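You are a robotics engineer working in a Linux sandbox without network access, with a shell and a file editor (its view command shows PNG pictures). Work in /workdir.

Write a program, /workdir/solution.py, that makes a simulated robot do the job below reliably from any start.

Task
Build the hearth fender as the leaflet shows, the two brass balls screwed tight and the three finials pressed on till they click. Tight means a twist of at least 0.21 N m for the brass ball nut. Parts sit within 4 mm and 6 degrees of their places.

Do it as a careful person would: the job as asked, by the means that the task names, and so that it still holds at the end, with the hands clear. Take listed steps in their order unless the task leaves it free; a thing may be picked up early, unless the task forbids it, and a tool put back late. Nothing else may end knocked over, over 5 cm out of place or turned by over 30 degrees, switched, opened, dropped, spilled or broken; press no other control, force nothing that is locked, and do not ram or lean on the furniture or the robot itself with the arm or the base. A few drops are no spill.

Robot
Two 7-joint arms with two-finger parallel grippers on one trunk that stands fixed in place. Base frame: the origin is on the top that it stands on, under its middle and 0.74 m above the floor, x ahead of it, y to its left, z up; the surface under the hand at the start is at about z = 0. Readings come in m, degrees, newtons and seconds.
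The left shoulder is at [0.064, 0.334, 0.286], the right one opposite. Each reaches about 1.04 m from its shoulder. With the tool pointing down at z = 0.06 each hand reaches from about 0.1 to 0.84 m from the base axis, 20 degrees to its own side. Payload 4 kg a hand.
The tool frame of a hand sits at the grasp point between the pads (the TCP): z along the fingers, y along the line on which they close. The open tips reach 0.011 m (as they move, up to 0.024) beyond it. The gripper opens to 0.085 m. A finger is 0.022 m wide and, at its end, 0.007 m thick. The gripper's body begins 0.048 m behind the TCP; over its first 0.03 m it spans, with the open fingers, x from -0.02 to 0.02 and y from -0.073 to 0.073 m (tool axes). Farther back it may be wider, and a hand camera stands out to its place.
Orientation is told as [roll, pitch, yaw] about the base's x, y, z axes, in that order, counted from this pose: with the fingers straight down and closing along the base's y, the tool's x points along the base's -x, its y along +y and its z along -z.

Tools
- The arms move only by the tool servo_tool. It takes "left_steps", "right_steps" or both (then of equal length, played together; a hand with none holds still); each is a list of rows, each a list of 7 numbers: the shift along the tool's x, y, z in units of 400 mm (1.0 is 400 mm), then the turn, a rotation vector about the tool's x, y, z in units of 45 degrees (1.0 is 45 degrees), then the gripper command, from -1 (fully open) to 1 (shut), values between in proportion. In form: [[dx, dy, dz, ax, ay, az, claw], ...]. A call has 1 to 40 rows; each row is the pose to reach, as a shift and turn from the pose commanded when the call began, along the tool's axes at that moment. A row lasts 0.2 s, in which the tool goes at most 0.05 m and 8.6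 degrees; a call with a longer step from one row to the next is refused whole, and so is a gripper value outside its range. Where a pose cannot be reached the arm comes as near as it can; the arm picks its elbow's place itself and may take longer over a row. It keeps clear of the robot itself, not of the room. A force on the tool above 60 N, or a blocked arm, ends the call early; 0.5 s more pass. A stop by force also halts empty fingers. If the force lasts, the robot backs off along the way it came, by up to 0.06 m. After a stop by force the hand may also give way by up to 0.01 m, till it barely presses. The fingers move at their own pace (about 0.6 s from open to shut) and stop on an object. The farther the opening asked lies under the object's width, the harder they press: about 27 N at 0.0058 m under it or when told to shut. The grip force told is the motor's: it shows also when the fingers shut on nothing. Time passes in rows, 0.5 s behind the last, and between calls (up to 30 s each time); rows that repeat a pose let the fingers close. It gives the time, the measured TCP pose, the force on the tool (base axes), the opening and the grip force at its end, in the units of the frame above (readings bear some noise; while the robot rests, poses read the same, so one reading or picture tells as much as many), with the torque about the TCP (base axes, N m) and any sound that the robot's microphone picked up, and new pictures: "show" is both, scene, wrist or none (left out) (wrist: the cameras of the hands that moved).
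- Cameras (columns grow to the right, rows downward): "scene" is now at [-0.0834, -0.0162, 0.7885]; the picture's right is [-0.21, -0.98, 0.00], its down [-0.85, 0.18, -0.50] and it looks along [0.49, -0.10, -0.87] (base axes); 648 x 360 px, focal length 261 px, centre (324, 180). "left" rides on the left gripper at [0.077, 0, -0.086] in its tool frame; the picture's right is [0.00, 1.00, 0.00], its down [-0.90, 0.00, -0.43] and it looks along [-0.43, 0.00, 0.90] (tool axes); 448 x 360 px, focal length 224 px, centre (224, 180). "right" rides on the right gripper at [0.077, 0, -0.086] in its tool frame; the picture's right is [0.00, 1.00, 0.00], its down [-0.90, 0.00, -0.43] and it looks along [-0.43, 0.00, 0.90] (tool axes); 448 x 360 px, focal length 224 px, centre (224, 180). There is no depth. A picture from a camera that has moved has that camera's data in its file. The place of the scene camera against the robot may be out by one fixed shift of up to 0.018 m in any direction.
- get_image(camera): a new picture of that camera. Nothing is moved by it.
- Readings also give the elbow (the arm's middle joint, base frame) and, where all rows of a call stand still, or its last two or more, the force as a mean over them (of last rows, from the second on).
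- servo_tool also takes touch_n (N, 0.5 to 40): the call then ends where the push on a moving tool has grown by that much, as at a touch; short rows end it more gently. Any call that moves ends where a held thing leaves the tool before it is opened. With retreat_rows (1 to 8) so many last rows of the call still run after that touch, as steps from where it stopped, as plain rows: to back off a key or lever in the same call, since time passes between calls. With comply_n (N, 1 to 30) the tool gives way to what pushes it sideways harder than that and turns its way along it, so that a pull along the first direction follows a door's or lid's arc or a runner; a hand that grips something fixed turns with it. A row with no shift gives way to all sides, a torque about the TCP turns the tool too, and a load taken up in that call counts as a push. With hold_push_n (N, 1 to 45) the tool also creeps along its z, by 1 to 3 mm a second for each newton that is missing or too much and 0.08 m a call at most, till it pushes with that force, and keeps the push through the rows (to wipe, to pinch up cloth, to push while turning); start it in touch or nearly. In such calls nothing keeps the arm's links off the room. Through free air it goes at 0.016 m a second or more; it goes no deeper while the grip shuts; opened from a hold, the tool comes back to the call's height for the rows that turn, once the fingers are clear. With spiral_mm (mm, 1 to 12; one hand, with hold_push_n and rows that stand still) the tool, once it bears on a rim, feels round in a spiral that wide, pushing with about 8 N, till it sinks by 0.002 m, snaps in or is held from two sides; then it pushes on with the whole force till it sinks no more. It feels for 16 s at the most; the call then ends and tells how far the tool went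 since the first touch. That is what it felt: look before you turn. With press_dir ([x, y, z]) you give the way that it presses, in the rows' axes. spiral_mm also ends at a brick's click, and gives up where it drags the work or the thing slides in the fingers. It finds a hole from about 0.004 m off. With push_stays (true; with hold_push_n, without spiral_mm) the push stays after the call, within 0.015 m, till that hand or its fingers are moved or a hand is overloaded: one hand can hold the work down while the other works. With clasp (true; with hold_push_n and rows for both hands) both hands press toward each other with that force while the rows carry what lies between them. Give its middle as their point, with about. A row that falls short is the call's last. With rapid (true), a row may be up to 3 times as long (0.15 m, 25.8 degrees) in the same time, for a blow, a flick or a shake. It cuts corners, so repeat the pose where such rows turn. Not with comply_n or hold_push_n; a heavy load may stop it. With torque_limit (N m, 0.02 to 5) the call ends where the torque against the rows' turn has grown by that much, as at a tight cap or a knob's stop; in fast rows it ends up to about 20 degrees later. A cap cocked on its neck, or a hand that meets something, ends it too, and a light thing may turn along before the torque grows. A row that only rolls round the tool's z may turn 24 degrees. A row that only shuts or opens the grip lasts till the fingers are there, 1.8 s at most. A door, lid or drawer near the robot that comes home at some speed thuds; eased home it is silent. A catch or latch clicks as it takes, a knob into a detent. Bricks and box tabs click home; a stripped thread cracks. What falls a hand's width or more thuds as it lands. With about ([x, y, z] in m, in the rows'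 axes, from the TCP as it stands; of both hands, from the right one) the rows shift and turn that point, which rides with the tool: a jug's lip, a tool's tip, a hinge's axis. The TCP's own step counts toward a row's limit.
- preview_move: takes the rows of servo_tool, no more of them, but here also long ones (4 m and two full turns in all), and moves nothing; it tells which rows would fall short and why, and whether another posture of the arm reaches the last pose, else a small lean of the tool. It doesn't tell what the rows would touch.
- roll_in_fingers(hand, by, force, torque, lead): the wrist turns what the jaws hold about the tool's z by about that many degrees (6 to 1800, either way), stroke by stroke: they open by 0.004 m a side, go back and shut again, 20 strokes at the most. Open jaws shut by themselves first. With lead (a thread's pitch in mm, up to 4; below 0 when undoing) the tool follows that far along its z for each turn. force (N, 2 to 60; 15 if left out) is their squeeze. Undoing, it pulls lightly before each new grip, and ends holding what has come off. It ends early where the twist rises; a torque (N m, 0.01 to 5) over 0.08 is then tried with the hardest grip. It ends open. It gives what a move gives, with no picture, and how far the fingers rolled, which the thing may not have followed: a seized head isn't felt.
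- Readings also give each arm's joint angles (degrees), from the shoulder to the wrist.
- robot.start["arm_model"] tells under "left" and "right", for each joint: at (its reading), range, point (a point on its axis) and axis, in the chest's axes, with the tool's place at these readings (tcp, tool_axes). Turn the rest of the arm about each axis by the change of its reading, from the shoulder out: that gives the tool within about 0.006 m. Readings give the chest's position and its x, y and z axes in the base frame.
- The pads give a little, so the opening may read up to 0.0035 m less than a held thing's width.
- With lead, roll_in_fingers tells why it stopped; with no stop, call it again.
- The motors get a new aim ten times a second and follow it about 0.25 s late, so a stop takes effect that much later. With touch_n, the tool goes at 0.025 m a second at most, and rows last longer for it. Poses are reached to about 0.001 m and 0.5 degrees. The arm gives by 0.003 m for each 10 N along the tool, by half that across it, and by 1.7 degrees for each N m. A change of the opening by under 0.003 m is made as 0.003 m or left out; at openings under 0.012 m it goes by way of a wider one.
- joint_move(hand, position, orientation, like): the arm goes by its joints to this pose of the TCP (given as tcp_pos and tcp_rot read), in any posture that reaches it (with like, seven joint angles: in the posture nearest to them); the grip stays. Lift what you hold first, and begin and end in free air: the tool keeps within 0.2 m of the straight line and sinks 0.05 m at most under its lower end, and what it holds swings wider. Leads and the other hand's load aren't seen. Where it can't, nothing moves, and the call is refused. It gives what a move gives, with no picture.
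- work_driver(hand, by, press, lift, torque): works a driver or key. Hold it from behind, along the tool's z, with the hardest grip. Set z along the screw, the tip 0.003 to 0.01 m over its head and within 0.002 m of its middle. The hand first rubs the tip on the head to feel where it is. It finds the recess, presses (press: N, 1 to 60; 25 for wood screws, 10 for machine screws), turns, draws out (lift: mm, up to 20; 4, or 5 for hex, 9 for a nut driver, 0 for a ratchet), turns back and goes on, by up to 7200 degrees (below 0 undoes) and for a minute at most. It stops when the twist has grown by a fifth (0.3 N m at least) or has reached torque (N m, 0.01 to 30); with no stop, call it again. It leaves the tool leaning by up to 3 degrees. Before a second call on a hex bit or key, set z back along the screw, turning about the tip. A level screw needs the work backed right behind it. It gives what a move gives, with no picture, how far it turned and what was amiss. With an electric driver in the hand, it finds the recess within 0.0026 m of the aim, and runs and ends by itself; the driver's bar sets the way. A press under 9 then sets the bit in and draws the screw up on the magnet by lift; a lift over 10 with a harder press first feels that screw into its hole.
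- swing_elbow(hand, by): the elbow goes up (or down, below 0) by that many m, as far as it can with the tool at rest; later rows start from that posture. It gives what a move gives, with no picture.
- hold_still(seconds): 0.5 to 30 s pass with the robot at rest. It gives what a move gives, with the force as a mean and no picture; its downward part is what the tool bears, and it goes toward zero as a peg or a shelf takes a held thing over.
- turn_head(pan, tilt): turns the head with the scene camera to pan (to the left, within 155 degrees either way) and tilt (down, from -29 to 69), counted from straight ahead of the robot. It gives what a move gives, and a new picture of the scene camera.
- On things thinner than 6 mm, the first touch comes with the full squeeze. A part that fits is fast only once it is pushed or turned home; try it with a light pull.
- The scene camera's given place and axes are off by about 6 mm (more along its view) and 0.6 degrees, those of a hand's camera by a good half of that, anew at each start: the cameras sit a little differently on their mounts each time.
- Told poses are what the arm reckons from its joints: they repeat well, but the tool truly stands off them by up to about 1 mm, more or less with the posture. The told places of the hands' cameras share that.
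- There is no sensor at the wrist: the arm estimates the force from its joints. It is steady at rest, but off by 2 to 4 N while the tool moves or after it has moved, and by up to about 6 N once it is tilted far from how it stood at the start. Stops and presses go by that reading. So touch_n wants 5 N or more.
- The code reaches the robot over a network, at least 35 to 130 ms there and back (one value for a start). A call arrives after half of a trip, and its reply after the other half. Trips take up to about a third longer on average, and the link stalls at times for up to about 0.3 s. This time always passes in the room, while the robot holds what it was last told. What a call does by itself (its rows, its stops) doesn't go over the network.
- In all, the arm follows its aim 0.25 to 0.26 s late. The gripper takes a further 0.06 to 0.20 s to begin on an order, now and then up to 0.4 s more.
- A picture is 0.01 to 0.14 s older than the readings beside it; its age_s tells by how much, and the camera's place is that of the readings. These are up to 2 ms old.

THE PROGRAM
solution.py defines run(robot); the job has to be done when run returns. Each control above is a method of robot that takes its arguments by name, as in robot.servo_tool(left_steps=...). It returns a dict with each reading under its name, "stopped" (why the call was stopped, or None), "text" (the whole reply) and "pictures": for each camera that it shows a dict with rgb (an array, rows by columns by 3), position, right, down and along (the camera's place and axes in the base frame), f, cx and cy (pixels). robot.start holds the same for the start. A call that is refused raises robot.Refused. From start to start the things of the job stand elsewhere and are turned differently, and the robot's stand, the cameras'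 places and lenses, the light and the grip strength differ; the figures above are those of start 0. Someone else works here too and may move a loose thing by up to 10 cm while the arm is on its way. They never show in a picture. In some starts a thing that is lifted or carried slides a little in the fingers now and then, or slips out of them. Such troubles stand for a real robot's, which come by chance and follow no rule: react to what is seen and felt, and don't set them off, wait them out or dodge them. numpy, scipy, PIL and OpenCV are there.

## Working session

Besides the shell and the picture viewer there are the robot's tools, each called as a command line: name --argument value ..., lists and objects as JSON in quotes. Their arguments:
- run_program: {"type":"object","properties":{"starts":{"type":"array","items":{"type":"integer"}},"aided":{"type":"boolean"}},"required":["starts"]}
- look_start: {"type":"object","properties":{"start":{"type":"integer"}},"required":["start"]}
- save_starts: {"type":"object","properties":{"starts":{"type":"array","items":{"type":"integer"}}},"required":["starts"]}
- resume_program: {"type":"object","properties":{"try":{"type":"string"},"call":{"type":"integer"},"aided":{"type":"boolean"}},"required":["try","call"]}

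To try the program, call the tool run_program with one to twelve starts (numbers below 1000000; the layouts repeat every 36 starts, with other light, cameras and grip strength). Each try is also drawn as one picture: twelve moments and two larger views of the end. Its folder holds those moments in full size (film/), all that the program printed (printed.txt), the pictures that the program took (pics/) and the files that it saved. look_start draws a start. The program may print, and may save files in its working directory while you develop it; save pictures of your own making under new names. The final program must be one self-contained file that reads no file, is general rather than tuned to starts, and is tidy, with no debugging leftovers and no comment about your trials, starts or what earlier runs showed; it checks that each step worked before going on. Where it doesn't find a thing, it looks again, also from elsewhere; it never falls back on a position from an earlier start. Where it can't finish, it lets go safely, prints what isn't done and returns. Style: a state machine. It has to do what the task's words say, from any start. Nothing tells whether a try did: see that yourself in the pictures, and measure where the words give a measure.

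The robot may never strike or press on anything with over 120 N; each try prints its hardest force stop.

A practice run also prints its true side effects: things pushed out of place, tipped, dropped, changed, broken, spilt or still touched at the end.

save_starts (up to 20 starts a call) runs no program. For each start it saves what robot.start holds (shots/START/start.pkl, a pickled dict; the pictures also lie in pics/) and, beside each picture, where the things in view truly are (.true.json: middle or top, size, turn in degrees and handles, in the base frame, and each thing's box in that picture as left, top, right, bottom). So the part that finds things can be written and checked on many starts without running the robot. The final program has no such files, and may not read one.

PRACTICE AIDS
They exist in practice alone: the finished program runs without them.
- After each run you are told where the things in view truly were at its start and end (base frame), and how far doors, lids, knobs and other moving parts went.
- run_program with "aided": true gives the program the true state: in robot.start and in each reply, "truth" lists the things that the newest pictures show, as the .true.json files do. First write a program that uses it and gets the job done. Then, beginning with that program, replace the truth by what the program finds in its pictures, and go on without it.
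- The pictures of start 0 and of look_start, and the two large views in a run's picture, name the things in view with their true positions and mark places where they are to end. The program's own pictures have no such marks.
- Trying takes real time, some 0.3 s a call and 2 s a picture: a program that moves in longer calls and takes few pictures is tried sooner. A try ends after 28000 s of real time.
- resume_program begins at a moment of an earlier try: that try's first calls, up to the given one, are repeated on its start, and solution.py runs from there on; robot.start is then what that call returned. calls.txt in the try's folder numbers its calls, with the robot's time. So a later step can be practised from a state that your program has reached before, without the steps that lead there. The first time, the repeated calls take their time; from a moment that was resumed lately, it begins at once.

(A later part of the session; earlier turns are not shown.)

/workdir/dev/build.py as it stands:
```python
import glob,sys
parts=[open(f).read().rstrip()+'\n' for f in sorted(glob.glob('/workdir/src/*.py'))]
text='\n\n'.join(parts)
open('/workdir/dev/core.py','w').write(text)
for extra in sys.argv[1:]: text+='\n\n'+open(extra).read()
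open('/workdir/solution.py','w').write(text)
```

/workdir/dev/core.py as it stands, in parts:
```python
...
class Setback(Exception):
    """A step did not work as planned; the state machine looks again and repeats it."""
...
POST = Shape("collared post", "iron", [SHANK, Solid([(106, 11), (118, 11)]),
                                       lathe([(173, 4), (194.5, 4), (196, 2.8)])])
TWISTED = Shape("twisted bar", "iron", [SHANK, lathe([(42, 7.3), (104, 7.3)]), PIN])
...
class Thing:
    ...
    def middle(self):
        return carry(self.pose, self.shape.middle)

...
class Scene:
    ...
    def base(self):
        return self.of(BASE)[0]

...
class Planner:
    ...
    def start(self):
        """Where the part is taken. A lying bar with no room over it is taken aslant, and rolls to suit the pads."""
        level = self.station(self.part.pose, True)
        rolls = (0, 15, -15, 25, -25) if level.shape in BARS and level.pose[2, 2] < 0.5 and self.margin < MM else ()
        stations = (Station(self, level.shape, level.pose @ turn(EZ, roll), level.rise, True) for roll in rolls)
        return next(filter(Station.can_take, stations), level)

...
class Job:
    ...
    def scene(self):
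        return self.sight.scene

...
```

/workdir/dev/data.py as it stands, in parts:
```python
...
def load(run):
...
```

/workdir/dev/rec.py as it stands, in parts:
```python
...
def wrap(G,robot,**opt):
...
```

```bash
cd /workdir && cat > /tmp/w/id.py <<'EOF'
import pickle,numpy as np,glob
for r in sorted(glob.glob('runs/020_start*')):
    s=int(r.split('start')[1]); a=pickle.load(open(r+'/rec.pkl','rb')); b=pickle.load(open('shots/%d/start.pkl'%(s%36),'rb'))
    print(s,s%36,a['left_tcp_pos'],b['left_tcp_pos'],a['right_tcp_pos'],b['right_tcp_pos'])
for l in range(36):
    b=pickle.load(open('shots/%d/start.pkl'%l,'rb')); print(l,b['left_tcp_pos'],b['right_tcp_pos'],end=' | ')
EOF
python3 /tmp/w/id.py
```

```text
108 0 [0.4597, -0.007, 0.3632] [0.4588, -0.0395, 0.3632] [0.4389, -0.4985, 0.3482] [0.441, -0.4786, 0.2895]
113 5 [0.4411, 0.1306, 0.3421] [0.43, 0.1607, 0.321] [0.4866, -0.2415, 0.3083] [0.4738, -0.2672, 0.2708]
114 6 [0.4327, 0.1549, 0.3452] [0.4474, 0.1065, 0.2984] [0.4478, -0.3073, 0.3318] [0.4563, -0.296, 0.2863]
116 8 [0.42, 0.1873, 0.2906] [0.484, 0.247, 0.2991] [0.4264, -0.1711, 0.2989] [0.4406, -0.1312, 0.3068]
117 9 [0.4126, 0.3543, 0.3328] [0.4903, 0.3664, 0.2571] [0.4497, -0.0966, 0.2792] [0.3755, -0.025, 0.3485]
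121 13 [0.4739, 0.266, 0.3512] [0.4897, 0.2349, 0.2809] [0.4441, -0.1197, 0.2705] [0.4398, -0.1342, 0.331]
125 17 [0.4237, 0.1785, 0.3413] [0.4179, 0.1909, 0.3158] [0.4388, -0.1369, 0.3049] [0.4346, -0.1501, 0.3354]
129 21 [0.539, 0.0718, 0.331] [0.5364, 0.0849, 0.2901] [0.4356, -0.326, 0.2605] [0.3822, -0.2557, 0.3462]
131 23 [0.4691, 0.274, 0.3336] [0.4503, 0.3044, 0.3128] [0.4425, -0.1254, 0.2536] [0.3684, -0.0751, 0.3426]
136 28 [0.439, 0.1366, 0.3131] [0.3665, 0.0845, 0.3416] [0.4942, -0.2263, 0.3124] [0.4902, -0.2343, 0.2561]
137 29 [0.4385, 0.1405, 0.3261] [0.4368, 0.1433, 0.3261] [0.4581, -0.2922, 0.3037] [0.4764, -0.2615, 0.3017]
141 33 [0.4751, 0.2641, 0.32] [0.4715, 0.2705, 0.2948] [0.4493, -0.098, 0.2766] [0.3701, -0.0704, 0.3635]
0 [0.4588, -0.0395, 0.3632] [0.441, -0.4786, 0.2895] | 1 [0.4243, 0.1778, 0.359] [0.4306, -0.1609, 0.3115] | 2 [0.453, -0.0794, 0.3419] [0.4261, -0.4604, 0.3281] | 3 [0.4428, 0.1233, 0.3331] [0.4633, -0.2836, 0.3453] | 4 [0.4595, -0.0143, 0.363] [0.4023, -0.4422, 0.2902] | 5 [0.43, 0.1607, 0.321] [0.4738, -0.2672, 0.2708] | 6 [0.4474, 0.1065, 0.2984] [0.4563, -0.296, 0.2863] | 7 [0.4629, 0.2853, 0.2704] [0.4345, -0.1514, 0.3373] | 8 [0.484, 0.247, 0.2991] [0.4406, -0.1312, 0.3068] | 9 [0.4903, 0.3664, 0.2571] [0.3755, -0.025, 0.3485] | 10 [0.4974, 0.4016, 0.272] [0.4524, -0.0818, 0.3262] | 11 [0.4528, -0.0798, 0.2911] [0.4319, -0.5682, 0.3404] | 12 [0.4457, 0.1095, 0.2922] [0.4559, -0.2966, 0.2612] | 13 [0.4897, 0.2349, 0.2809] [0.4398, -0.1342, 0.331] | 14 [0.4023, 0.2231, 0.337] [0.4383, -0.1391, 0.2802] | 15 [0.4069, 0.2137, 0.3034] [0.448, -0.1039, 0.2615] | 16 [0.4348, 0.1493, 0.3042] [0.4417, -0.1268, 0.3296] | 17 [0.4179, 0.1909, 0.3158] [0.4346, -0.1501, 0.3354] | 18 [0.4579, -0.041, 0.3627] [0.4089, -0.518, 0.2786] | 19 [0.4295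, 0.1639, 0.3272] [0.4314, -0.1601, 0.2935] | 20 [0.4586, -0.0371, 0.3627] [0.4752, -0.5834, 0.2645] | 21 [0.5364, 0.0849, 0.2901] [0.3822, -0.2557, 0.3462] | 22 [0.5431, -0.0197, 0.2802] [0.4253, -0.5404, 0.3326] | 23 [0.4503, 0.3044, 0.3128] [0.3684, -0.0751, 0.3426] | 24 [0.4413, 0.1291, 0.2555] [0.4512, -0.3037, 0.3381] | 25 [0.5395, 0.0645, 0.3065] [0.4569, -0.2945, 0.2664] | 26 [0.4584, -0.037, 0.3637] [0.4829, -0.516, 0.2728] | 27 [0.4489, 0.0992, 0.2686] [0.5276, -0.3898, 0.272] | 28 [0.3665, 0.0845, 0.3416] [0.4902, -0.2343, 0.2561] | 29 [0.4368, 0.1433, 0.3261] [0.4764, -0.2615, 0.3017] | 30 [0.4725, 0.2686, 0.2699] [0.456, -0.0595, 0.2689] | 31 [0.4415, 0.1304, 0.2542] [0.492, -0.2297, 0.2951] | 32 [0.4308, 0.1589, 0.2953] [0.4312, -0.1599, 0.3572] | 33 [0.4715, 0.2705, 0.2948] [0.3701, -0.0704, 0.3635] | 34 [0.4339, 0.1493, 0.301] [0.4206, -0.1858, 0.3589] | 35 [0.481, 0.2525, 0.3098] [0.4377, -0.1408, 0.2716] | 
```

```bash
cd /workdir && cat dev/truth.py | head -20; ls shots/27 shots/27/pics; python3 - <<'EOF'
import json,glob
for l in (27,31,15,34,26,20,19,6,29,33,23,13):
    for f in glob.glob('/workdir/shots/%d/pics/*scene*.true.json'%l):
        d=json.load(open(f)); d=d if isinstance(d,list) else d.get('things',d)
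        print(l,[(x['name'],x.get('centre')) for x in d if 'base' in x['name']])
EOF
```

```text
from core import *
SH={s.name:s for s in (BASE,POST,TWISTED,KNUCKLED,CHANNEL,BRASS,RING,NUT,FINIAL,RACK,RING_BLOCK)}
def thing_of(t):
    n=t['name']; c=np.array(t['centre'],float); yaw=t['yaw']; tilt=t['tilt']
    if n=='fender leaflet':
        p=shift(c[0],c[1],0)@turn(EZ,yaw)@shift(y=-0.0965); return Thing(LEAFLET,p)
    if n not in SH:
        s=np.array(t['size'])/2/MM
        return Thing(Shape(n,None,[box((-s[0],s[0]),(-s[1],s[1]),(-s[2],s[2]))]),shift(*c)@turn(EZ,yaw))
    sh=SH[n]; R=turn(EZ,yaw)
    if sh is RING: R=R@turn(EX,90) if t['foot_top_z'][1]>0.03 else R
    elif sh is FINIAL and tilt>30: R=turn(EZ,yaw+180)@turn(EY,tilt)
    elif sh in BARS and tilt>30: R=turn(EZ,yaw-90)@turn(EY,tilt)
    return Thing(sh,shift(*c)@R@shift(*-sh.middle))
shots/27:
pics
start.pkl

shots/27/pics:
000_left.json
000_left.png
000_left.true.json
000_right.json
000_right.png
000_right.true.json
000_scene.json
000_scene.png
000_scene.true.json
27 [('fender base', [0.378, -0.021, 0.023])]
31 [('fender base', [0.296, 0.02, 0.023])]
15 [('fender base', [0.357, 0.056, 0.023])]
34 [('fender base', [0.36, 0.065, 0.023])]
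26 [('fender base', [0.364, -0.356, 0.023])]
20 [('fender base', [0.37, -0.281, 0.023])]
19 [('fender base', [0.531, -0.03, 0.023])]
6 [('fender base', [0.327, 0.065, 0.023])]
29 [('fender base', [0.371, 0.081, 0.023])]
33 [('fender base', [0.499, 0.005, 0.023])]
23 [('fender base', [0.529, -0.012, 0.023])]
13 [('fender base', [0.519, -0.006, 0.023])]
```

```bash
cd /workdir && cat > dev/x_inj.py <<'EOF'
def run(robot):
    import sys,os; sys.path.insert(0,'/workdir/dev')
    import rec
    class J(Job):
        done=0
        def insert(self):
            m=self.move; want=None
            for at,shape in (((0.378,-0.021),POST),((0.296,0.02),TWISTED)):
                if np.linalg.norm(self.scene.base.middle[:2]-at)<0.015: want=shape
            if m.slot and not J.done and m.part.shape is want:
                J.done=1; m.tries=2
                raise Setback("INJECTED")
            return super().insert()
    rec.wrap(globals(),robot,limit=6000,setbacks=14,make=J)
EOF
python3 dev/build.py dev/x_inj.py && python3 -c "import solution" && rm -rf /tmp/w/src_022 && cp -r src /tmp/w/src_022 && df -h /workdir /tmp | cat
```

```text
Filesystem      Size  Used Avail Use% Mounted on
/dev/vda        252G  6.0G   76G   8% /
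/dev/vda        252G  6.0G   76G   8% /
```

run_program --starts '[157,167,177,173,150,163,164,170,171,175,159,178]' --aided true

```text
start 157: the program ran to its end; ended at 1889 s after 780 calls; force stops 0; side effects: none; picture: runs/022_start157/film.png
truly, at the start (base frame, m): fender base middle [0.519, -0.006, 0.023], turned -179.0 degrees; collared post middle [0.876, -0.011, 0.106], turned 178.0 degrees; twisted bar middle [0.924, -0.013, 0.106], turned 178.0 degrees; knuckled bar middle [0.63, -0.15, 0.015], turned 113.0 degrees; twisted bar middle [0.78, -0.007, 0.106], turned 178.0 degrees; collared post middle [0.828, -0.009, 0.106], turned 178.0 degrees; channel rail middle [0.617, 0.222, 0.006], turned 38.0 degrees; brass rail middle [0.542, -0.131, 0.004], turned 179.0 degrees; forged ring middle [0.14, -0.017, 0.023], turned 85.0 degrees; forged ring middle [0.314, -0.032, 0.023], turned -32.0 degrees; forged ring middle [0.07, 0.046, 0.023], turned 108.0 degrees; forged ring middle [0.165, -0.104, 0.023], turned 128.0 degrees; brass ball nut middle [0.037, 0.106, 0.018], turned 152.0 degrees; bud finial middle [0.309, -0.083, 0.012], turned -6.0 degrees; bud finial middle [0.253, -0.124, 0.012], turned 77.0 degrees; bud finial middle [0.19, 0.222, 0.012], turned -2.0 degrees
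truly, at the end (base frame, m): fender base middle [0.519, -0.006, 0.023], turned -179.0 degrees; collared post middle [0.639, -0.005, 0.114], turned 179.0 degrees; twisted bar middle [0.579, -0.006, 0.114], turned 92.0 degrees; knuckled bar middle [0.519, -0.007, 0.114], turned 91.0 degrees; twisted bar middle [0.458, -0.008, 0.114], turned -179.0 degrees; collared post middle [0.398, -0.009, 0.114], turned 179.0 degrees; channel rail middle [0.518, -0.007, 0.14], turned 1.0 degrees; brass rail middle [0.519, -0.007, 0.194], turned 1.0 degrees; forged ring middle [0.548, -0.007, 0.165], turned 1.0 degrees; forged ring middle [0.609, -0.003, 0.166], turned -178.0 degrees; forged ring middle [0.489, -0.007, 0.166], turned -179.0 degrees; brass ball nut middle [0.639, -0.005, 0.215], turned 8.0 degrees; bud finial middle [0.519, -0.008, 0.219], turned 107.0 degrees; bud finial middle [0.458, -0.008, 0.219], turned 92.0 degrees; bud finial middle [0.579, -0.007, 0.219], turned 73.0 degrees; brass ball nut middle [0.398, -0.009, 0.215], turned 62.0 degrees
placed 16 setbacks 1 cpu 139 real 2793 calls 780 mem 360

start 167: the program ran to its end; ended at 1698 s after 691 calls; force stops 0; side effects: none; picture: runs/022_start167/film.png
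truly, at the start (base frame, m): fender base middle [0.529, -0.012, 0.023], turned 179.0 degrees; collared post middle [0.871, 0.012, 0.106], turned 165.0 degrees; twisted bar middle [0.917, -0.001, 0.106], turned 165.0 degrees; knuckled bar middle [0.39, 0.241, 0.015], turned -108.0 degrees; twisted bar middle [0.778, 0.037, 0.106], turned 165.0 degrees; collared post middle [0.825, 0.025, 0.106], turned 165.0 degrees; channel rail middle [0.56, 0.193, 0.006], turned -15.0 degrees; brass rail middle [0.541, -0.153, 0.004], turned 2.0 degrees; forged ring middle [0.562, -0.116, 0.023], turned 13.0 degrees; forged ring middle [0.258, 0.155, 0.023], turned 153.0 degrees; forged ring middle [0.455, -0.111, 0.023], turned -76.0 degrees; forged ring middle [0.399, 0.104, 0.023], turned -54.0 degrees; brass ball nut middle [0.267, -0.09, 0.018], turned 46.0 degrees; bud finial middle [0.341, -0.101, 0.012], turned 42.0 degrees; bud finial middle [0.326, 0.154, 0.012], turned 173.0 degrees; bud finial middle [0.059, 0.067, 0.012], turned -164.0 degrees
truly, at the end (base frame, m): fender base middle [0.529, -0.012, 0.023], turned 179.0 degrees; collared post middle [0.649, -0.014, 0.114], turned 178.0 degrees; twisted bar middle [0.589, -0.013, 0.114], turned 88.0 degrees; collared post middle [0.408, -0.011, 0.114], turned 177.0 degrees; channel rail middle [0.529, -0.012, 0.14], turned -1.0 degrees; brass rail middle [0.529, -0.012, 0.194], turned -1.0 degrees; forged ring middle [0.439, -0.012, 0.166], turned -1.0 degrees; forged ring middle [0.559, -0.013, 0.166], turned -1.0 degrees; forged ring middle [0.618, -0.016, 0.166], turned 179.0 degrees; brass ball nut middle [0.408, -0.012, 0.215], turned 19.0 degrees; bud finial middle [0.469, -0.011, 0.219], turned 88.0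 degrees; bud finial middle [0.529, -0.012, 0.219], turned 103.0 degrees; bud finial middle [0.589, -0.014, 0.219], turned 106.0 degrees; brass ball nut middle [0.649, -0.014, 0.215], turned -82.0 degrees
placed 16 setbacks 1 cpu 126 real 2811 calls 691 mem 366

start 177: the program ran to its end; ended at 1843 s after 730 calls; force stops 0; side effects: none; picture: runs/022_start177/film.png
truly, at the start (base frame, m): fender base middle [0.499, 0.005, 0.023], turned -169.0 degrees; collared post middle [0.847, 0.026, 0.106], turned 169.0 degrees; twisted bar middle [0.894, 0.017, 0.106], turned 169.0 degrees; knuckled bar middle [0.561, -0.161, 0.013], turned 106.0 degrees; twisted bar middle [0.753, 0.044, 0.106], turned 169.0 degrees; collared post middle [0.8, 0.035, 0.106], turned 169.0 degrees; channel rail middle [0.409, 0.295, 0.006], turned 9.0 degrees; brass rail middle [0.541, -0.126, 0.004], turned -176.0 degrees; forged ring middle [0.345, -0.133, 0.023], turned -128.0 degrees; forged ring middle [0.084, 0.146, 0.023], turned -141.0 degrees; forged ring middle [0.217, -0.218, 0.023], turned -163.0 degrees; forged ring middle [0.454, 0.16, 0.023], turned 38.0 degrees; brass ball nut middle [0.182, -0.033, 0.018], turned 43.0 degrees; bud finial middle [0.149, -0.093, 0.012], turned 27.0 degrees; bud finial middle [0.079, -0.093, 0.012], turned -133.0 degrees; bud finial middle [0.284, 0.176, 0.012], turned 152.0 degrees
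truly, at the end (base frame, m): fender base middle [0.499, 0.005, 0.023], turned -169.0 degrees; collared post middle [0.617, 0.027, 0.114], turned -172.0 degrees; twisted bar middle [0.558, 0.016, 0.114], turned 101.0 degrees; twisted bar middle [0.441, -0.006, 0.114], turned -170.0 degrees; collared post middle [0.381, -0.017, 0.114], turned -172.0 degrees; channel rail middle [0.499, 0.005, 0.14], turned -169.0 degrees; brass rail middle [0.499, 0.006, 0.194], turned -169.0 degrees; forged ring middle [0.528, 0.012, 0.166], turned -169.0 degrees; forged ring middle [0.41, -0.012, 0.166], turned -169.0 degrees; forged ring middle [0.588, 0.021, 0.165], turned -169.0 degrees; brass ball nut middle [0.617, 0.027, 0.215], turned 30.0 degrees; bud finial middle [0.499, 0.005, 0.219], turned -168.0 degrees; bud finial middle [0.441, -0.005, 0.219], turned -171.0 degrees; bud finial middle [0.559, 0.016, 0.219], turned 84.0 degrees; brass ball nut middle [0.381, -0.017, 0.215], turned -11.0 degrees
placed 16 setbacks 2 cpu 129 real 2875 calls 730 mem 361

start 173: the program ran to its end; ended at 1789 s after 774 calls; force stops 0; side effects: none; picture: runs/022_start173/film.png
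truly, at the start (base frame, m): fender base middle [0.371, 0.081, 0.023], turned -94.0 degrees; collared post middle [0.389, 0.427, 0.106], turned -84.0 degrees; twisted bar middle [0.384, 0.474, 0.106], turned -84.0 degrees; knuckled bar middle [0.531, 0.132, 0.013], turned 28.0 degrees; twisted bar middle [0.399, 0.331, 0.106], turned -84.0 degrees; collared post middle [0.394, 0.379, 0.106], turned -84.0 degrees; channel rail middle [0.175, 0.037, 0.006], turned -87.0 degrees; brass rail middle [0.483, 0.142, 0.004], turned -89.0 degrees; forged ring middle [0.203, -0.307, 0.023], turned 77.0 degrees; forged ring middle [0.346, -0.225, 0.023], turned -112.0 degrees; forged ring middle [0.373, -0.34, 0.023], turned 117.0 degrees; forged ring middle [0.465, -0.227, 0.023], turned -83.0 degrees; brass ball nut middle [0.344, -0.155, 0.018], turned -8.0 degrees; bud finial middle [0.244, 0.035, 0.012], turned 24.0 degrees; bud finial middle [0.118, -0.255, 0.012], turned 11.0 degrees; bud finial middle [0.195, -0.145, 0.012], turned 76.0 degrees
truly, at the end (base frame, m): fender base middle [0.371, 0.081, 0.023], turned -94.0 degrees; collared post middle [0.363, -0.039, 0.114], turned -97.0 degrees; twisted bar middle [0.367, 0.021, 0.114], turned -94.0 degrees; knuckled bar middle [0.372, 0.08, 0.114], turned -94.0 degrees; twisted bar middle [0.376, 0.141, 0.114], turned 176.0 degrees; collared post middle [0.38, 0.201, 0.114], turned -96.0 degrees; channel rail middle [0.371, 0.081, 0.14], turned -94.0 degrees; brass rail middle [0.371, 0.081, 0.194], turned -94.0 degrees; forged ring middle [0.365, -0.009, 0.166], turned 85.0 degrees; forged ring middle [0.379, 0.171, 0.165], turned -94.0 degrees; forged ring middle [0.369, 0.05, 0.165], turned 86.0 degrees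; forged ring middle [0.374, 0.111, 0.166], turned -94.0 degrees; brass ball nut middle [0.38, 0.201, 0.215], turned -40.0 degrees; bud finial middle [0.372, 0.08, 0.219], turned -161.0 degrees; bud finial middle [0.368, 0.021, 0.219], turned 144.0 degrees; bud finial middle [0.376, 0.141, 0.219], turned -168.0 degrees
placed 16 setbacks 1 cpu 126 real 2791 calls 774 mem 384

start 150: the program ran to its end; ended at 1635 s after 652 calls; force stops 0; side effects: none; picture: runs/022_start150/film.png
truly, at the start (base frame, m): fender base middle [0.327, 0.065, 0.023], turned -94.0 degrees; collared post middle [0.39, 0.425, 0.106], turned -85.0 degrees; twisted bar middle [0.386, 0.473, 0.106], turned -85.0 degrees; knuckled bar middle [0.486, -0.025, 0.03], turned -171.0 degrees; twisted bar middle [0.398, 0.33, 0.106], turned -85.0 degrees; collared post middle [0.394, 0.377, 0.106], turned -85.0 degrees; channel rail middle [0.172, 0.159, 0.006], turned 75.0 degrees; brass rail middle [0.463, 0.07, 0.004], turned -99.0 degrees; forged ring middle [0.478, -0.25, 0.023], turned -56.0 degrees; forged ring middle [0.427, -0.196, 0.023], turned -156.0 degrees; forged ring middle [0.454, -0.139, 0.023], turned -120.0 degrees; forged ring middle [0.189, -0.092, 0.023], turned -137.0 degrees; brass ball nut middle [0.351, -0.158, 0.018], turned -31.0 degrees; bud finial middle [0.367, -0.45, 0.012], turned -12.0 degrees; bud finial middle [0.21, -0.031, 0.012], turned 10.0 degrees; bud finial middle [0.204, -0.16, 0.012], turned 112.0 degrees
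truly, at the end (base frame, m): fender base middle [0.327, 0.065, 0.023], turned -94.0 degrees; collared post middle [0.335, 0.185, 0.114], turned -97.0 degrees; twisted bar middle [0.323, 0.006, 0.114], turned 176.0 degrees; knuckled bar middle [0.328, 0.066, 0.114], turned 176.0 degrees; twisted bar middle [0.331, 0.125, 0.114], turned 176.0 degrees; collared post middle [0.319, -0.054, 0.114], turned -95.0 degrees; channel rail middle [0.327, 0.066, 0.14], turned 86.0 degrees; brass rail middle [0.327, 0.066, 0.194], turned -94.0 degrees; forged ring middle [0.323, -0.024, 0.166], turned -94.0 degrees; forged ring middle [0.332, 0.156, 0.165], turned -93.0 degrees; forged ring middle [0.326, 0.036, 0.166], turned -94.0 degrees; forged ring middle [0.33, 0.096, 0.166], turned -94.0 degrees; brass ball nut middle [0.319, -0.054, 0.215], turned -88.0 degrees; bud finial middle [0.331, 0.125, 0.219], turned 176.0 degrees; bud finial middle [0.328, 0.066, 0.219], turned 57.0 degrees; bud finial middle [0.323, 0.006, 0.219], turned -169.0 degrees
placed 16 setbacks 1 cpu 102 real 2558 calls 652 mem 386

start 163: the program ran to its end; ended at 1922 s after 813 calls; force stops 0; side effects: none; picture: runs/022_start163/film.png
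truly, at the start (base frame, m): fender base middle [0.531, -0.03, 0.023], turned 180.0 degrees; collared post middle [0.873, -0.112, 0.106], turned 158.0 degrees; twisted bar middle [0.917, -0.13, 0.106], turned 158.0 degrees; knuckled bar middle [0.76, 0.244, 0.013], turned 165.0 degrees; twisted bar middle [0.784, -0.076, 0.106], turned 158.0 degrees; collared post middle [0.828, -0.094, 0.106], turned 158.0 degrees; channel rail middle [0.57, 0.093, 0.006], turned -172.0 degrees; brass rail middle [0.51, -0.145, 0.004], turned -179.0 degrees; forged ring middle [0.174, -0.187, 0.023], turned 3.0 degrees; forged ring middle [0.339, -0.065, 0.023], turned 66.0 degrees; forged ring middle [0.209, -0.126, 0.023], turned -81.0 degrees; forged ring middle [0.089, 0.011, 0.023], turned -122.0 degrees; brass ball nut middle [0.277, -0.061, 0.018], turned 34.0 degrees; bud finial middle [0.596, 0.216, 0.012], turned 85.0 degrees; bud finial middle [0.39, 0.118, 0.012], turned 104.0 degrees; bud finial middle [0.276, -0.13, 0.012], turned 179.0 degrees
truly, at the end (base frame, m): fender base middle [0.531, -0.03, 0.023], turned 180.0 degrees; collared post middle [0.411, -0.03, 0.114], turned 178.0 degrees; twisted bar middle [0.471, -0.031, 0.114], turned -89.0 degrees; knuckled bar middle [0.53, -0.03, 0.114], turned 180.0 degrees; twisted bar middle [0.59, -0.031, 0.114], turned 180.0 degrees; channel rail middle [0.531, -0.031, 0.14], turned 180.0 degrees; brass rail middle [0.531, -0.031, 0.194], turned 180.0 degrees; forged ring middle [0.561, -0.033, 0.166], turned 0.0 degrees; forged ring middle [0.501, -0.033, 0.165], turned -180.0 degrees; forged ring middle [0.441, -0.031, 0.165], turned 0.0 degrees; brass ball nut middle [0.65, -0.032, 0.215], turned 66.0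 degrees; bud finial middle [0.53, -0.03, 0.219], turned 107.0 degrees; bud finial middle [0.59, -0.031, 0.219], turned 92.0 degrees; bud finial middle [0.472, -0.032, 0.219], turned 74.0 degrees; brass ball nut middle [0.412, -0.031, 0.215], turned 124.0 degrees
placed 16 setbacks 4 cpu 130 real 3045 calls 813 mem 370

start 164: the program ran to its end; ended at 1673 s after 693 calls; force stops 0; side effects: none; picture: runs/022_start164/film.png
truly, at the start (base frame, m): fender base middle [0.37, -0.281, 0.023], turned -90.0 degrees; collared post middle [0.302, 0.057, 0.106], turned -92.0 degrees; twisted bar middle [0.304, 0.105, 0.106], turned -92.0 degrees; knuckled bar middle [0.507, 0.029, 0.013], turned -42.0 degrees; twisted bar middle [0.298, -0.039, 0.106], turned -92.0 degrees; collared post middle [0.3, 0.009, 0.106], turned -92.0 degrees; channel rail middle [0.184, -0.092, 0.006], turned 90.0 degrees; brass rail middle [0.492, -0.312, 0.004], turned -94.0 degrees; forged ring middle [0.234, -0.375, 0.023], turned 134.0 degrees; forged ring middle [0.447, -0.613, 0.023], turned -8.0 degrees; forged ring middle [0.402, -0.745, 0.023], turned -3.0 degrees; brass ball nut middle [0.35, -0.629, 0.018], turned 1.0 degrees; bud finial middle [0.256, -0.277, 0.012], turned -155.0 degrees; bud finial middle [0.353, -0.532, 0.012], turned -96.0 degrees; brass ball nut middle [0.456, -0.667, 0.018], turned 114.0 degrees; bar block middle [0.3, 0.009, 0.02], turned -92.0 degrees
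truly, at the end (base frame, m): fender base middle [0.37, -0.281, 0.023], turned -90.0 degrees; collared post middle [0.371, -0.401, 0.114], turned -92.0 degrees; twisted bar middle [0.371, -0.341, 0.114], turned 90.0 degrees; knuckled bar middle [0.37, -0.282, 0.114], turned -180.0 degrees; twisted bar middle [0.37, -0.222, 0.114], turned -180.0 degrees; collared post middle [0.37, -0.161, 0.114], turned -91.0 degrees; channel rail middle [0.37, -0.281, 0.14], turned 90.0 degrees; brass rail middle [0.37, -0.281, 0.194], turned -90.0 degrees; forged ring middle [0.371, -0.192, 0.166], turned 90.0 degrees; forged ring middle [0.372, -0.371, 0.166], turned 90.0 degrees; forged ring middle [0.371, -0.251, 0.165], turned 91.0 degrees; forged ring middle [0.372, -0.311, 0.165], turned 90.0 degrees; brass ball nut middle [0.37, -0.161, 0.215], turned 124.0 degrees; bud finial middle [0.37, -0.222, 0.219], turned 166.0 degrees; bud finial middle [0.371, -0.341, 0.219], turned -69.0 degrees; bud finial middle [0.371, -0.282, 0.219], turned -73.0 degrees
placed 16 setbacks 0 cpu 129 real 2581 calls 693 mem 411

start 170: the program ran to its end; ended at 918 s after 446 calls; force stops 0; side effects: none; picture: runs/022_start170/film.png
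truly, at the start (base frame, m): fender base middle [0.364, -0.356, 0.023], turned -89.0 degrees; collared post middle [0.335, -0.02, 0.106], turned -90.0 degrees; twisted bar middle [0.335, 0.028, 0.106], turned -90.0 degrees; knuckled bar middle [0.446, -0.094, 0.013], turned 18.0 degrees; twisted bar middle [0.334, -0.116, 0.106], turned -90.0 degrees; collared post middle [0.335, -0.068, 0.106], turned -90.0 degrees; channel rail middle [0.166, -0.31, 0.006], turned -83.0 degrees; brass rail middle [0.498, -0.356, 0.004], turned 96.0 degrees; forged ring middle [0.154, -0.751, 0.023], turned 62.0 degrees; forged ring middle [0.193, -0.684, 0.023], turned 53.0 degrees; forged ring middle [0.454, -0.702, 0.023], turned 25.0 degrees; brass ball nut middle [0.552, -0.617, 0.018], turned -137.0 degrees; bud finial middle [0.377, -0.778, 0.012], turned -98.0 degrees; bud finial middle [0.432, -0.562, 0.012], turned -100.0 degrees; bud finial middle [0.093, -0.622, 0.012], turned -109.0 degrees; brass ball nut middle [0.661, -0.687, 0.018], turned 45.0 degrees
truly, at the end (base frame, m): fender base middle [0.364, -0.356, 0.023], turned -89.0 degrees; collared post middle [0.367, -0.476, 0.114], turned -89.0 degrees; twisted bar middle [0.363, -0.296, 0.114], turned -89.0 degrees; knuckled bar middle [0.364, -0.356, 0.114], turned -179.0 degrees; twisted bar middle [0.365, -0.416, 0.114], turned -178.0 degrees; collared post middle [0.362, -0.236, 0.114], turned -89.0 degrees; channel rail middle [0.166, -0.31, 0.006], turned -83.0 degrees; brass rail middle [0.498, -0.356, 0.004], turned 96.0 degrees; forged ring middle [0.454, -0.702, 0.023], turned 25.0 degrees; brass ball nut middle [0.552, -0.617, 0.018], turned -137.0 degrees; bud finial middle [0.377, -0.778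, 0.012], turned -98.0 degrees; bud finial middle [0.432, -0.562, 0.012], turned -100.0 degrees; brass ball nut middle [0.661, -0.687, 0.018], turned 45.0 degrees
placed 5 setbacks 0 cpu 130 real 1251 calls 446 mem 432

start 171: the program ran to its end; ended at 1861 s after 757 calls; force stops 0; side effects: none; picture: runs/022_start171/film.png
truly, at the start (base frame, m): fender base middle [0.378, -0.021, 0.023], turned -87.0 degrees; collared post middle [0.36, 0.318, 0.106], turned -90.0 degrees; twisted bar middle [0.36, 0.366, 0.106], turned -90.0 degrees; knuckled bar middle [0.235, 0.308, 0.013], turned 168.0 degrees; twisted bar middle [0.36, 0.222, 0.106], turned -90.0 degrees; collared post middle [0.36, 0.27, 0.106], turned -90.0 degrees; channel rail middle [0.217, 0.033, 0.006], turned -94.0 degrees; brass rail middle [0.501, -0.009, 0.004], turned 85.0 degrees; forged ring middle [0.118, -0.074, 0.023], turned -117.0 degrees; forged ring middle [0.355, -0.29, 0.023], turned 77.0 degrees; forged ring middle [0.391, -0.21, 0.023], turned 88.0 degrees; forged ring middle [0.132, -0.179, 0.023], turned -5.0 degrees; brass ball nut middle [0.146, -0.248, 0.018], turned 149.0 degrees; bud finial middle [0.495, -0.269, 0.012], turned 116.0 degrees; bud finial middle [0.429, -0.288, 0.012], turned -89.0 degrees; bud finial middle [0.254, -0.158, 0.012], turned 149.0 degrees
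truly, at the end (base frame, m): fender base middle [0.378, -0.021, 0.023], turned -87.0 degrees; collared post middle [0.371, 0.099, 0.114], turned 91.0 degrees; twisted bar middle [0.382, -0.081, 0.114], turned -177.0 degrees; knuckled bar middle [0.378, -0.021, 0.114], turned 93.0 degrees; twisted bar middle [0.375, 0.038, 0.114], turned 3.0 degrees; collared post middle [0.385, -0.141, 0.114], turned -179.0 degrees; channel rail middle [0.378, -0.021, 0.14], turned -87.0 degrees; brass rail middle [0.378, -0.022, 0.194], turned 93.0 degrees; forged ring middle [0.372, 0.068, 0.166], turned -86.0 degrees; forged ring middle [0.383, -0.111, 0.166], turned 93.0 degrees; forged ring middle [0.377, 0.009, 0.166], turned 93.0 degrees; forged ring middle [0.38, -0.051, 0.166], turned 93.0 degrees; brass ball nut middle [0.371, 0.099, 0.215], turned 97.0 degrees; bud finial middle [0.379, -0.022, 0.219], turned -86.0 degrees; bud finial middle [0.374, 0.038, 0.219], turned 169.0 degrees; bud finial middle [0.382, -0.081, 0.219], turned -175.0 degrees
placed 16 setbacks 0 cpu 122 real 2898 calls 757 mem 425

start 175: the program ran to its end; ended at 2807 s after 1322 calls; force stops 0; side effects: jig nut was pushed out of place; picture: runs/022_start175/film.png
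truly, at the start (base frame, m): fender base middle [0.296, 0.02, 0.023], turned 88.0 degrees; collared post middle [0.273, 0.36, 0.106], turned -103.0 degrees; twisted bar middle [0.284, 0.407, 0.106], turned -103.0 degrees; knuckled bar middle [0.456, 0.31, 0.013], turned -52.0 degrees; twisted bar middle [0.252, 0.267, 0.106], turned -103.0 degrees; collared post middle [0.263, 0.313, 0.106], turned -103.0 degrees; channel rail middle [0.164, 0.092, 0.006], turned -92.0 degrees; brass rail middle [0.444, 0.03, 0.004], turned -95.0 degrees; forged ring middle [0.102, 0.013, 0.023], turned -151.0 degrees; forged ring middle [0.085, -0.148, 0.023], turned -71.0 degrees; forged ring middle [0.109, -0.095, 0.023], turned 158.0 degrees; forged ring middle [0.545, -0.285, 0.023], turned 31.0 degrees; brass ball nut middle [0.33, -0.225, 0.018], turned -114.0 degrees; bud finial middle [0.363, -0.353, 0.012], turned 24.0 degrees; bud finial middle [0.341, -0.408, 0.012], turned 17.0 degrees; bud finial middle [0.455, -0.307, 0.012], turned 161.0 degrees
truly, at the end (base frame, m): fender base middle [0.296, 0.02, 0.023], turned 88.0 degrees; collared post middle [0.301, 0.14, 0.114], turned 175.0 degrees; twisted bar middle [0.293, -0.039, 0.114], turned 88.0 degrees; knuckled bar middle [0.296, 0.02, 0.114], turned 177.0 degrees; twisted bar middle [0.299, 0.081, 0.114], turned 177.0 degrees; collared post middle [0.291, -0.099, 0.114], turned 175.0 degrees; channel rail middle [0.296, 0.02, 0.14], turned -92.0 degrees; brass rail middle [0.296, 0.021, 0.194], turned -93.0 degrees; forged ring middle [0.295, -0.009, 0.166], turned -92.0 degrees; forged ring middle [0.292, -0.069, 0.166], turned -93.0 degrees; forged ring middle [0.299, 0.05, 0.166], turned -92.0 degrees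; forged ring middle [0.301, 0.11, 0.165], turned 87.0 degrees; brass ball nut middle [0.291, -0.099, 0.215], turned -171.0 degrees; bud finial middle [0.3, 0.081, 0.219], turned -165.0 degrees; bud finial middle [0.293, -0.039, 0.219], turned -35.0 degrees; bud finial middle [0.296, 0.02, 0.219], turned -46.0 degrees
placed 16 setbacks 5 cpu 169 real 4083 calls 1322 mem 380

start 159: the program ran to its end; ended at 1722 s after 696 calls; force stops 0; side effects: none; picture: runs/022_start159/film.png
truly, at the start (base frame, m): fender base middle [0.357, 0.056, 0.023], turned -95.0 degrees; collared post middle [0.339, 0.413, 0.106], turned -93.0 degrees; twisted bar middle [0.341, 0.461, 0.106], turned -93.0 degrees; knuckled bar middle [0.477, 0.337, 0.013], turned 5.0 degrees; twisted bar middle [0.333, 0.317, 0.106], turned -93.0 degrees; collared post middle [0.336, 0.365, 0.106], turned -93.0 degrees; channel rail middle [0.181, 0.22, 0.006], turned 109.0 degrees; brass rail middle [0.483, 0.08, 0.004], turned -93.0 degrees; forged ring middle [0.459, -0.368, 0.023], turned -108.0 degrees; forged ring middle [0.477, -0.121, 0.023], turned 13.0 degrees; forged ring middle [0.345, -0.345, 0.023], turned 36.0 degrees; forged ring middle [0.177, -0.239, 0.023], turned -10.0 degrees; brass ball nut middle [0.564, -0.247, 0.018], turned -13.0 degrees; bud finial middle [0.374, -0.412, 0.012], turned -166.0 degrees; bud finial middle [0.145, 0.0, 0.012], turned -81.0 degrees; bud finial middle [0.135, -0.078, 0.012], turned 113.0 degrees
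truly, at the end (base frame, m): fender base middle [0.357, 0.056, 0.023], turned -95.0 degrees; collared post middle [0.367, 0.176, 0.114], turned -97.0 degrees; twisted bar middle [0.361, 0.116, 0.114], turned -95.0 degrees; knuckled bar middle [0.356, 0.056, 0.114], turned 85.0 degrees; twisted bar middle [0.352, -0.004, 0.114], turned -95.0 degrees; collared post middle [0.347, -0.063, 0.114], turned 173.0 degrees; channel rail middle [0.357, 0.057, 0.14], turned 85.0 degrees; brass rail middle [0.356, 0.056, 0.194], turned -95.0 degrees; forged ring middle [0.359, 0.086, 0.166], turned -95.0 degrees; forged ring middle [0.364, 0.146, 0.166], turned 85.0 degrees; forged ring middle [0.356, 0.026, 0.166], turned 85.0 degrees; forged ring middle [0.349, -0.034, 0.165], turned -98.0 degrees; brass ball nut middle [0.346, -0.063, 0.215], turned -63.0 degrees; bud finial middle [0.356, 0.056, 0.219], turned -94.0 degrees; bud finial middle [0.361, 0.117, 0.219], turned 174.0 degrees; bud finial middle [0.352, -0.004, 0.219], turned -168.0 degrees
placed 16 setbacks 2 cpu 124 real 2651 calls 696 mem 377

start 178: the program ran to its end; ended at 1637 s after 683 calls; force stops 0; side effects: none; picture: runs/022_start178/film.png
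truly, at the start (base frame, m): fender base middle [0.36, 0.065, 0.023], turned -90.0 degrees; collared post middle [0.315, 0.42, 0.106], turned -88.0 degrees; twisted bar middle [0.314, 0.468, 0.106], turned -88.0 degrees; knuckled bar middle [0.422, 0.28, 0.013], turned 172.0 degrees; twisted bar middle [0.319, 0.324, 0.106], turned -88.0 degrees; collared post middle [0.317, 0.372, 0.106], turned -88.0 degrees; channel rail middle [0.209, 0.005, 0.006], turned 90.0 degrees; brass rail middle [0.493, 0.088, 0.004], turned -87.0 degrees; forged ring middle [0.46, -0.137, 0.023], turned 5.0 degrees; forged ring middle [0.352, -0.323, 0.023], turned -144.0 degrees; forged ring middle [0.076, -0.128, 0.023], turned -53.0 degrees; forged ring middle [0.416, -0.356, 0.023], turned -89.0 degrees; brass ball nut middle [0.102, -0.021, 0.018], turned 66.0 degrees; bud finial middle [0.256, 0.129, 0.012], turned 97.0 degrees; bud finial middle [0.409, -0.202, 0.012], turned -46.0 degrees; bud finial middle [0.465, -0.232, 0.012], turned -101.0 degrees
truly, at the end (base frame, m): fender base middle [0.36, 0.065, 0.023], turned -90.0 degrees; collared post middle [0.36, 0.185, 0.114], turned -93.0 degrees; twisted bar middle [0.36, 0.125, 0.114], turned -180.0 degrees; knuckled bar middle [0.36, 0.065, 0.114], turned 90.0 degrees; twisted bar middle [0.36, 0.005, 0.114], turned 180.0 degrees; collared post middle [0.36, -0.055, 0.114], turned -93.0 degrees; channel rail middle [0.36, 0.065, 0.14], turned 90.0 degrees; brass rail middle [0.36, 0.065, 0.194], turned -90.0 degrees; forged ring middle [0.36, 0.155, 0.165], turned 90.0 degrees; forged ring middle [0.36, -0.025, 0.166], turned -90.0 degrees; forged ring middle [0.359, 0.095, 0.166], turned 90.0 degrees; forged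 ring middle [0.358, 0.035, 0.166], turned -90.0 degrees; brass ball nut middle [0.36, -0.055, 0.215], turned 12.0 degrees; bud finial middle [0.36, 0.125, 0.219], turned -173.0 degrees; bud finial middle [0.36, 0.005, 0.219], turned -180.0 degrees; bud finial middle [0.36, 0.065, 0.219], turned -164.0 degrees
placed 16 setbacks 1 cpu 109 real 2485 calls 683 mem 369
```

```bash
cd /workdir && rm -rf runs/*/pics && cat dev/brief.py | head -30; grep -n "SETBACK\|Setback\|tip_over\|put_aside\|== survey" runs/022_start*/log.txt | cut -c1-170
```

```text
import sys,glob,re
for r in sys.argv[1:]:
  for d in sorted(glob.glob('/workdir/runs/%s*'%r)):
    out=[]; n=0
    for l in open(d+'/log.txt'):
        m=re.match(r'  #(\d+)',l)
        if m: n=m[1]
        m=re.match(r'  move (\w+) (\w+).* (left|right) to (slot \d+|\[)',l)
        if m: out.append('|%s:%s%s>%s'%(n,(m[1] if m[2] in('bar','rail') else m[2])[:5],m[3][0].upper(),m[4].replace('slot ','').replace('[','aside')))
        m=re.match(r'  height (\S+)',l)
        if m: out.append('h%.0f'%float(m[1]))
        if l.startswith('!! SETBACK'): out.append('!!'+l[11:].strip().replace('the ','').replace('stopped ','')[:70]+'!!')
        if l.startswith('== survey'): out.append('SURVEY')
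        if l.startswith('== put_aside'): out.append('aside')
        if l.startswith('  sits') and 'False' in l: out.append('notsit')
        if l.startswith('Traceback'): out.append('CRASH')
    print(d.split('/')[-1],' '.join(out))
runs/022_start150/log.txt:4:== survey cpu 2 real 22
runs/022_start150/log.txt:160:!! SETBACK the collared post has slipped out
runs/022_start150/log.txt:161:PRINT Setback: the collared post has slipped out
runs/022_start157/log.txt:4:== survey cpu 2 real 25
runs/022_start157/log.txt:362:!! SETBACK the knuckled bar is not where it was
runs/022_start157/log.txt:364:PRINT Setback: the knuckled bar is not where it was
runs/022_start159/log.txt:4:== survey cpu 2 real 24
runs/022_start159/log.txt:227:!! SETBACK the fender is not where it was
runs/022_start159/log.txt:228:PRINT Setback: the fender is not where it was
runs/022_start159/log.txt:231:== put_aside cpu 57 real 581
runs/022_start159/log.txt:236:== put_aside cpu 62 real 585
runs/022_start159/log.txt:241:== put_aside cpu 68 real 592
runs/022_start159/log.txt:887:!! SETBACK the bud finial is not where it was
runs/022_start159/log.txt:889:PRINT Setback: the bud finial is not where it was
runs/022_start163/log.txt:4:== survey cpu 3 real 23
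runs/022_start163/log.txt:212:!! SETBACK the left arm was stopped on its way: stopped (left hand): the held thing left the tool; the commanded pose is now the measured on
runs/022_start163/log.txt:213:PRINT Setback: the left arm was stopped on its way: stopped (left hand): the held thing left the tool; the commanded pose is now the measure
runs/022_start163/log.txt:384:!! SETBACK the left arm was stopped on its way: stopped (left hand): the held thing left the tool; the commanded pose is now the measured on
runs/022_start163/log.txt:385:PRINT Setback: the left arm was stopped on its way: stopped (left hand): the held thing left the tool; the commanded pose is now the measure
runs/022_start163/log.txt:430:!! SETBACK the knuckled bar has slipped out
runs/022_start163/log.txt:431:PRINT Setback: the knuckled bar has slipped out
runs/022_start163/log.txt:737:!! SETBACK the right arm was stopped on its way: stopped (right hand): the held thing left the tool; the commanded pose is now the measured 
runs/022_start163/log.txt:738:PRINT Setback: the right arm was stopped on its way: stopped (right hand): the held thing left the tool; the commanded pose is now the measu
runs/022_start164/log.txt:4:== survey cpu 2 real 24
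runs/022_start167/log.txt:5:== survey cpu 2 real 24
runs/022_start167/log.txt:830:!! SETBACK the bud finial has slipped out
runs/022_start167/log.txt:831:PRINT Setback: the bud finial has slipped out
runs/022_start170/log.txt:5:== survey cpu 2 real 25
runs/022_start170/log.txt:403:== survey cpu 63 real 803
runs/022_start170/log.txt:473:== survey cpu 83 real 926
runs/022_start170/log.txt:531:== survey cpu 98 real 1013
runs/022_start170/log.txt:589:== survey cpu 114 real 1128
runs/022_start170/log.txt:650:== survey cpu 129 real 1246
runs/022_start171/log.txt:5:== survey cpu 2 real 24
runs/022_start171/log.txt:138:PRINT Setback: INJECTED
runs/022_start171/log.txt:141:== put_aside cpu 62 real 476
runs/022_start171/log.txt:144:== tip_over cpu 63 real 482
runs/022_start173/log.txt:4:== survey cpu 2 real 22
runs/022_start173/log.txt:1066:!! SETBACK the bud finial has slipped out
runs/022_start173/log.txt:1067:PRINT Setback: the bud finial has slipped out
runs/022_start175/log.txt:4:== survey cpu 2 real 23
runs/022_start175/log.txt:334:PRINT Setback: INJECTED
runs/022_start175/log.txt:337:== put_aside cpu 63 real 720
runs/022_start175/log.txt:339:== tip_over cpu 63 real 725
runs/022_start175/log.txt:498:!! SETBACK the twisted bar does not go in
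runs/022_start175/log.txt:499:PRINT Setback: the twisted bar does not go in
runs/022_start175/log.txt:501:== put_aside cpu 72 real 960
runs/022_start175/log.txt:645:!! SETBACK the twisted bar does not go in
runs/022_start175/log.txt:646:PRINT Setback: the twisted bar does not go in
runs/022_start175/log.txt:648:== put_aside cpu 78 real 1195
runs/022_start175/log.txt:793:!! SETBACK the twisted bar does not go in
runs/022_start175/log.txt:794:PRINT Setback: the twisted bar does not go in
runs/022_start175/log.txt:796:== put_aside cpu 85 real 1419
runs/022_start175/log.txt:981:!! SETBACK the twisted bar does not go in
runs/022_start175/log.txt:982:PRINT Setback: the twisted bar does not go in
runs/022_start175/log.txt:984:== put_aside cpu 93 real 1756
runs/022_start175/log.txt:1063:== put_aside cpu 101 real 1861
runs/022_start175/log.txt:1094:!! SETBACK the fingers met something at the twisted bar
runs/022_start175/log.txt:1095:PRINT Setback: the fingers met something at the twisted bar
runs/022_start177/log.txt:4:== survey cpu 2 real 25
runs/022_start177/log.txt:342:!! SETBACK the twisted bar is not where it was
runs/022_start177/log.txt:344:PRINT Setback: the twisted bar is not where it was
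runs/022_start177/log.txt:884:!! SETBACK the fingers did not shut on the bud finial
runs/022_start177/log.txt:885:PRINT Setback: the fingers did not shut on the bud finial
runs/022_start178/log.txt:4:== survey cpu 2 real 24
runs/022_start178/log.txt:505:!! SETBACK the right arm was stopped on its way: stopped (right hand): the held thing left the tool; the commanded pose is now the measured 
runs/022_start178/log.txt:506:PRINT Setback: the right arm was stopped on its way: stopped (right hand): the held thing left the tool; the commanded pose is now the measu
```

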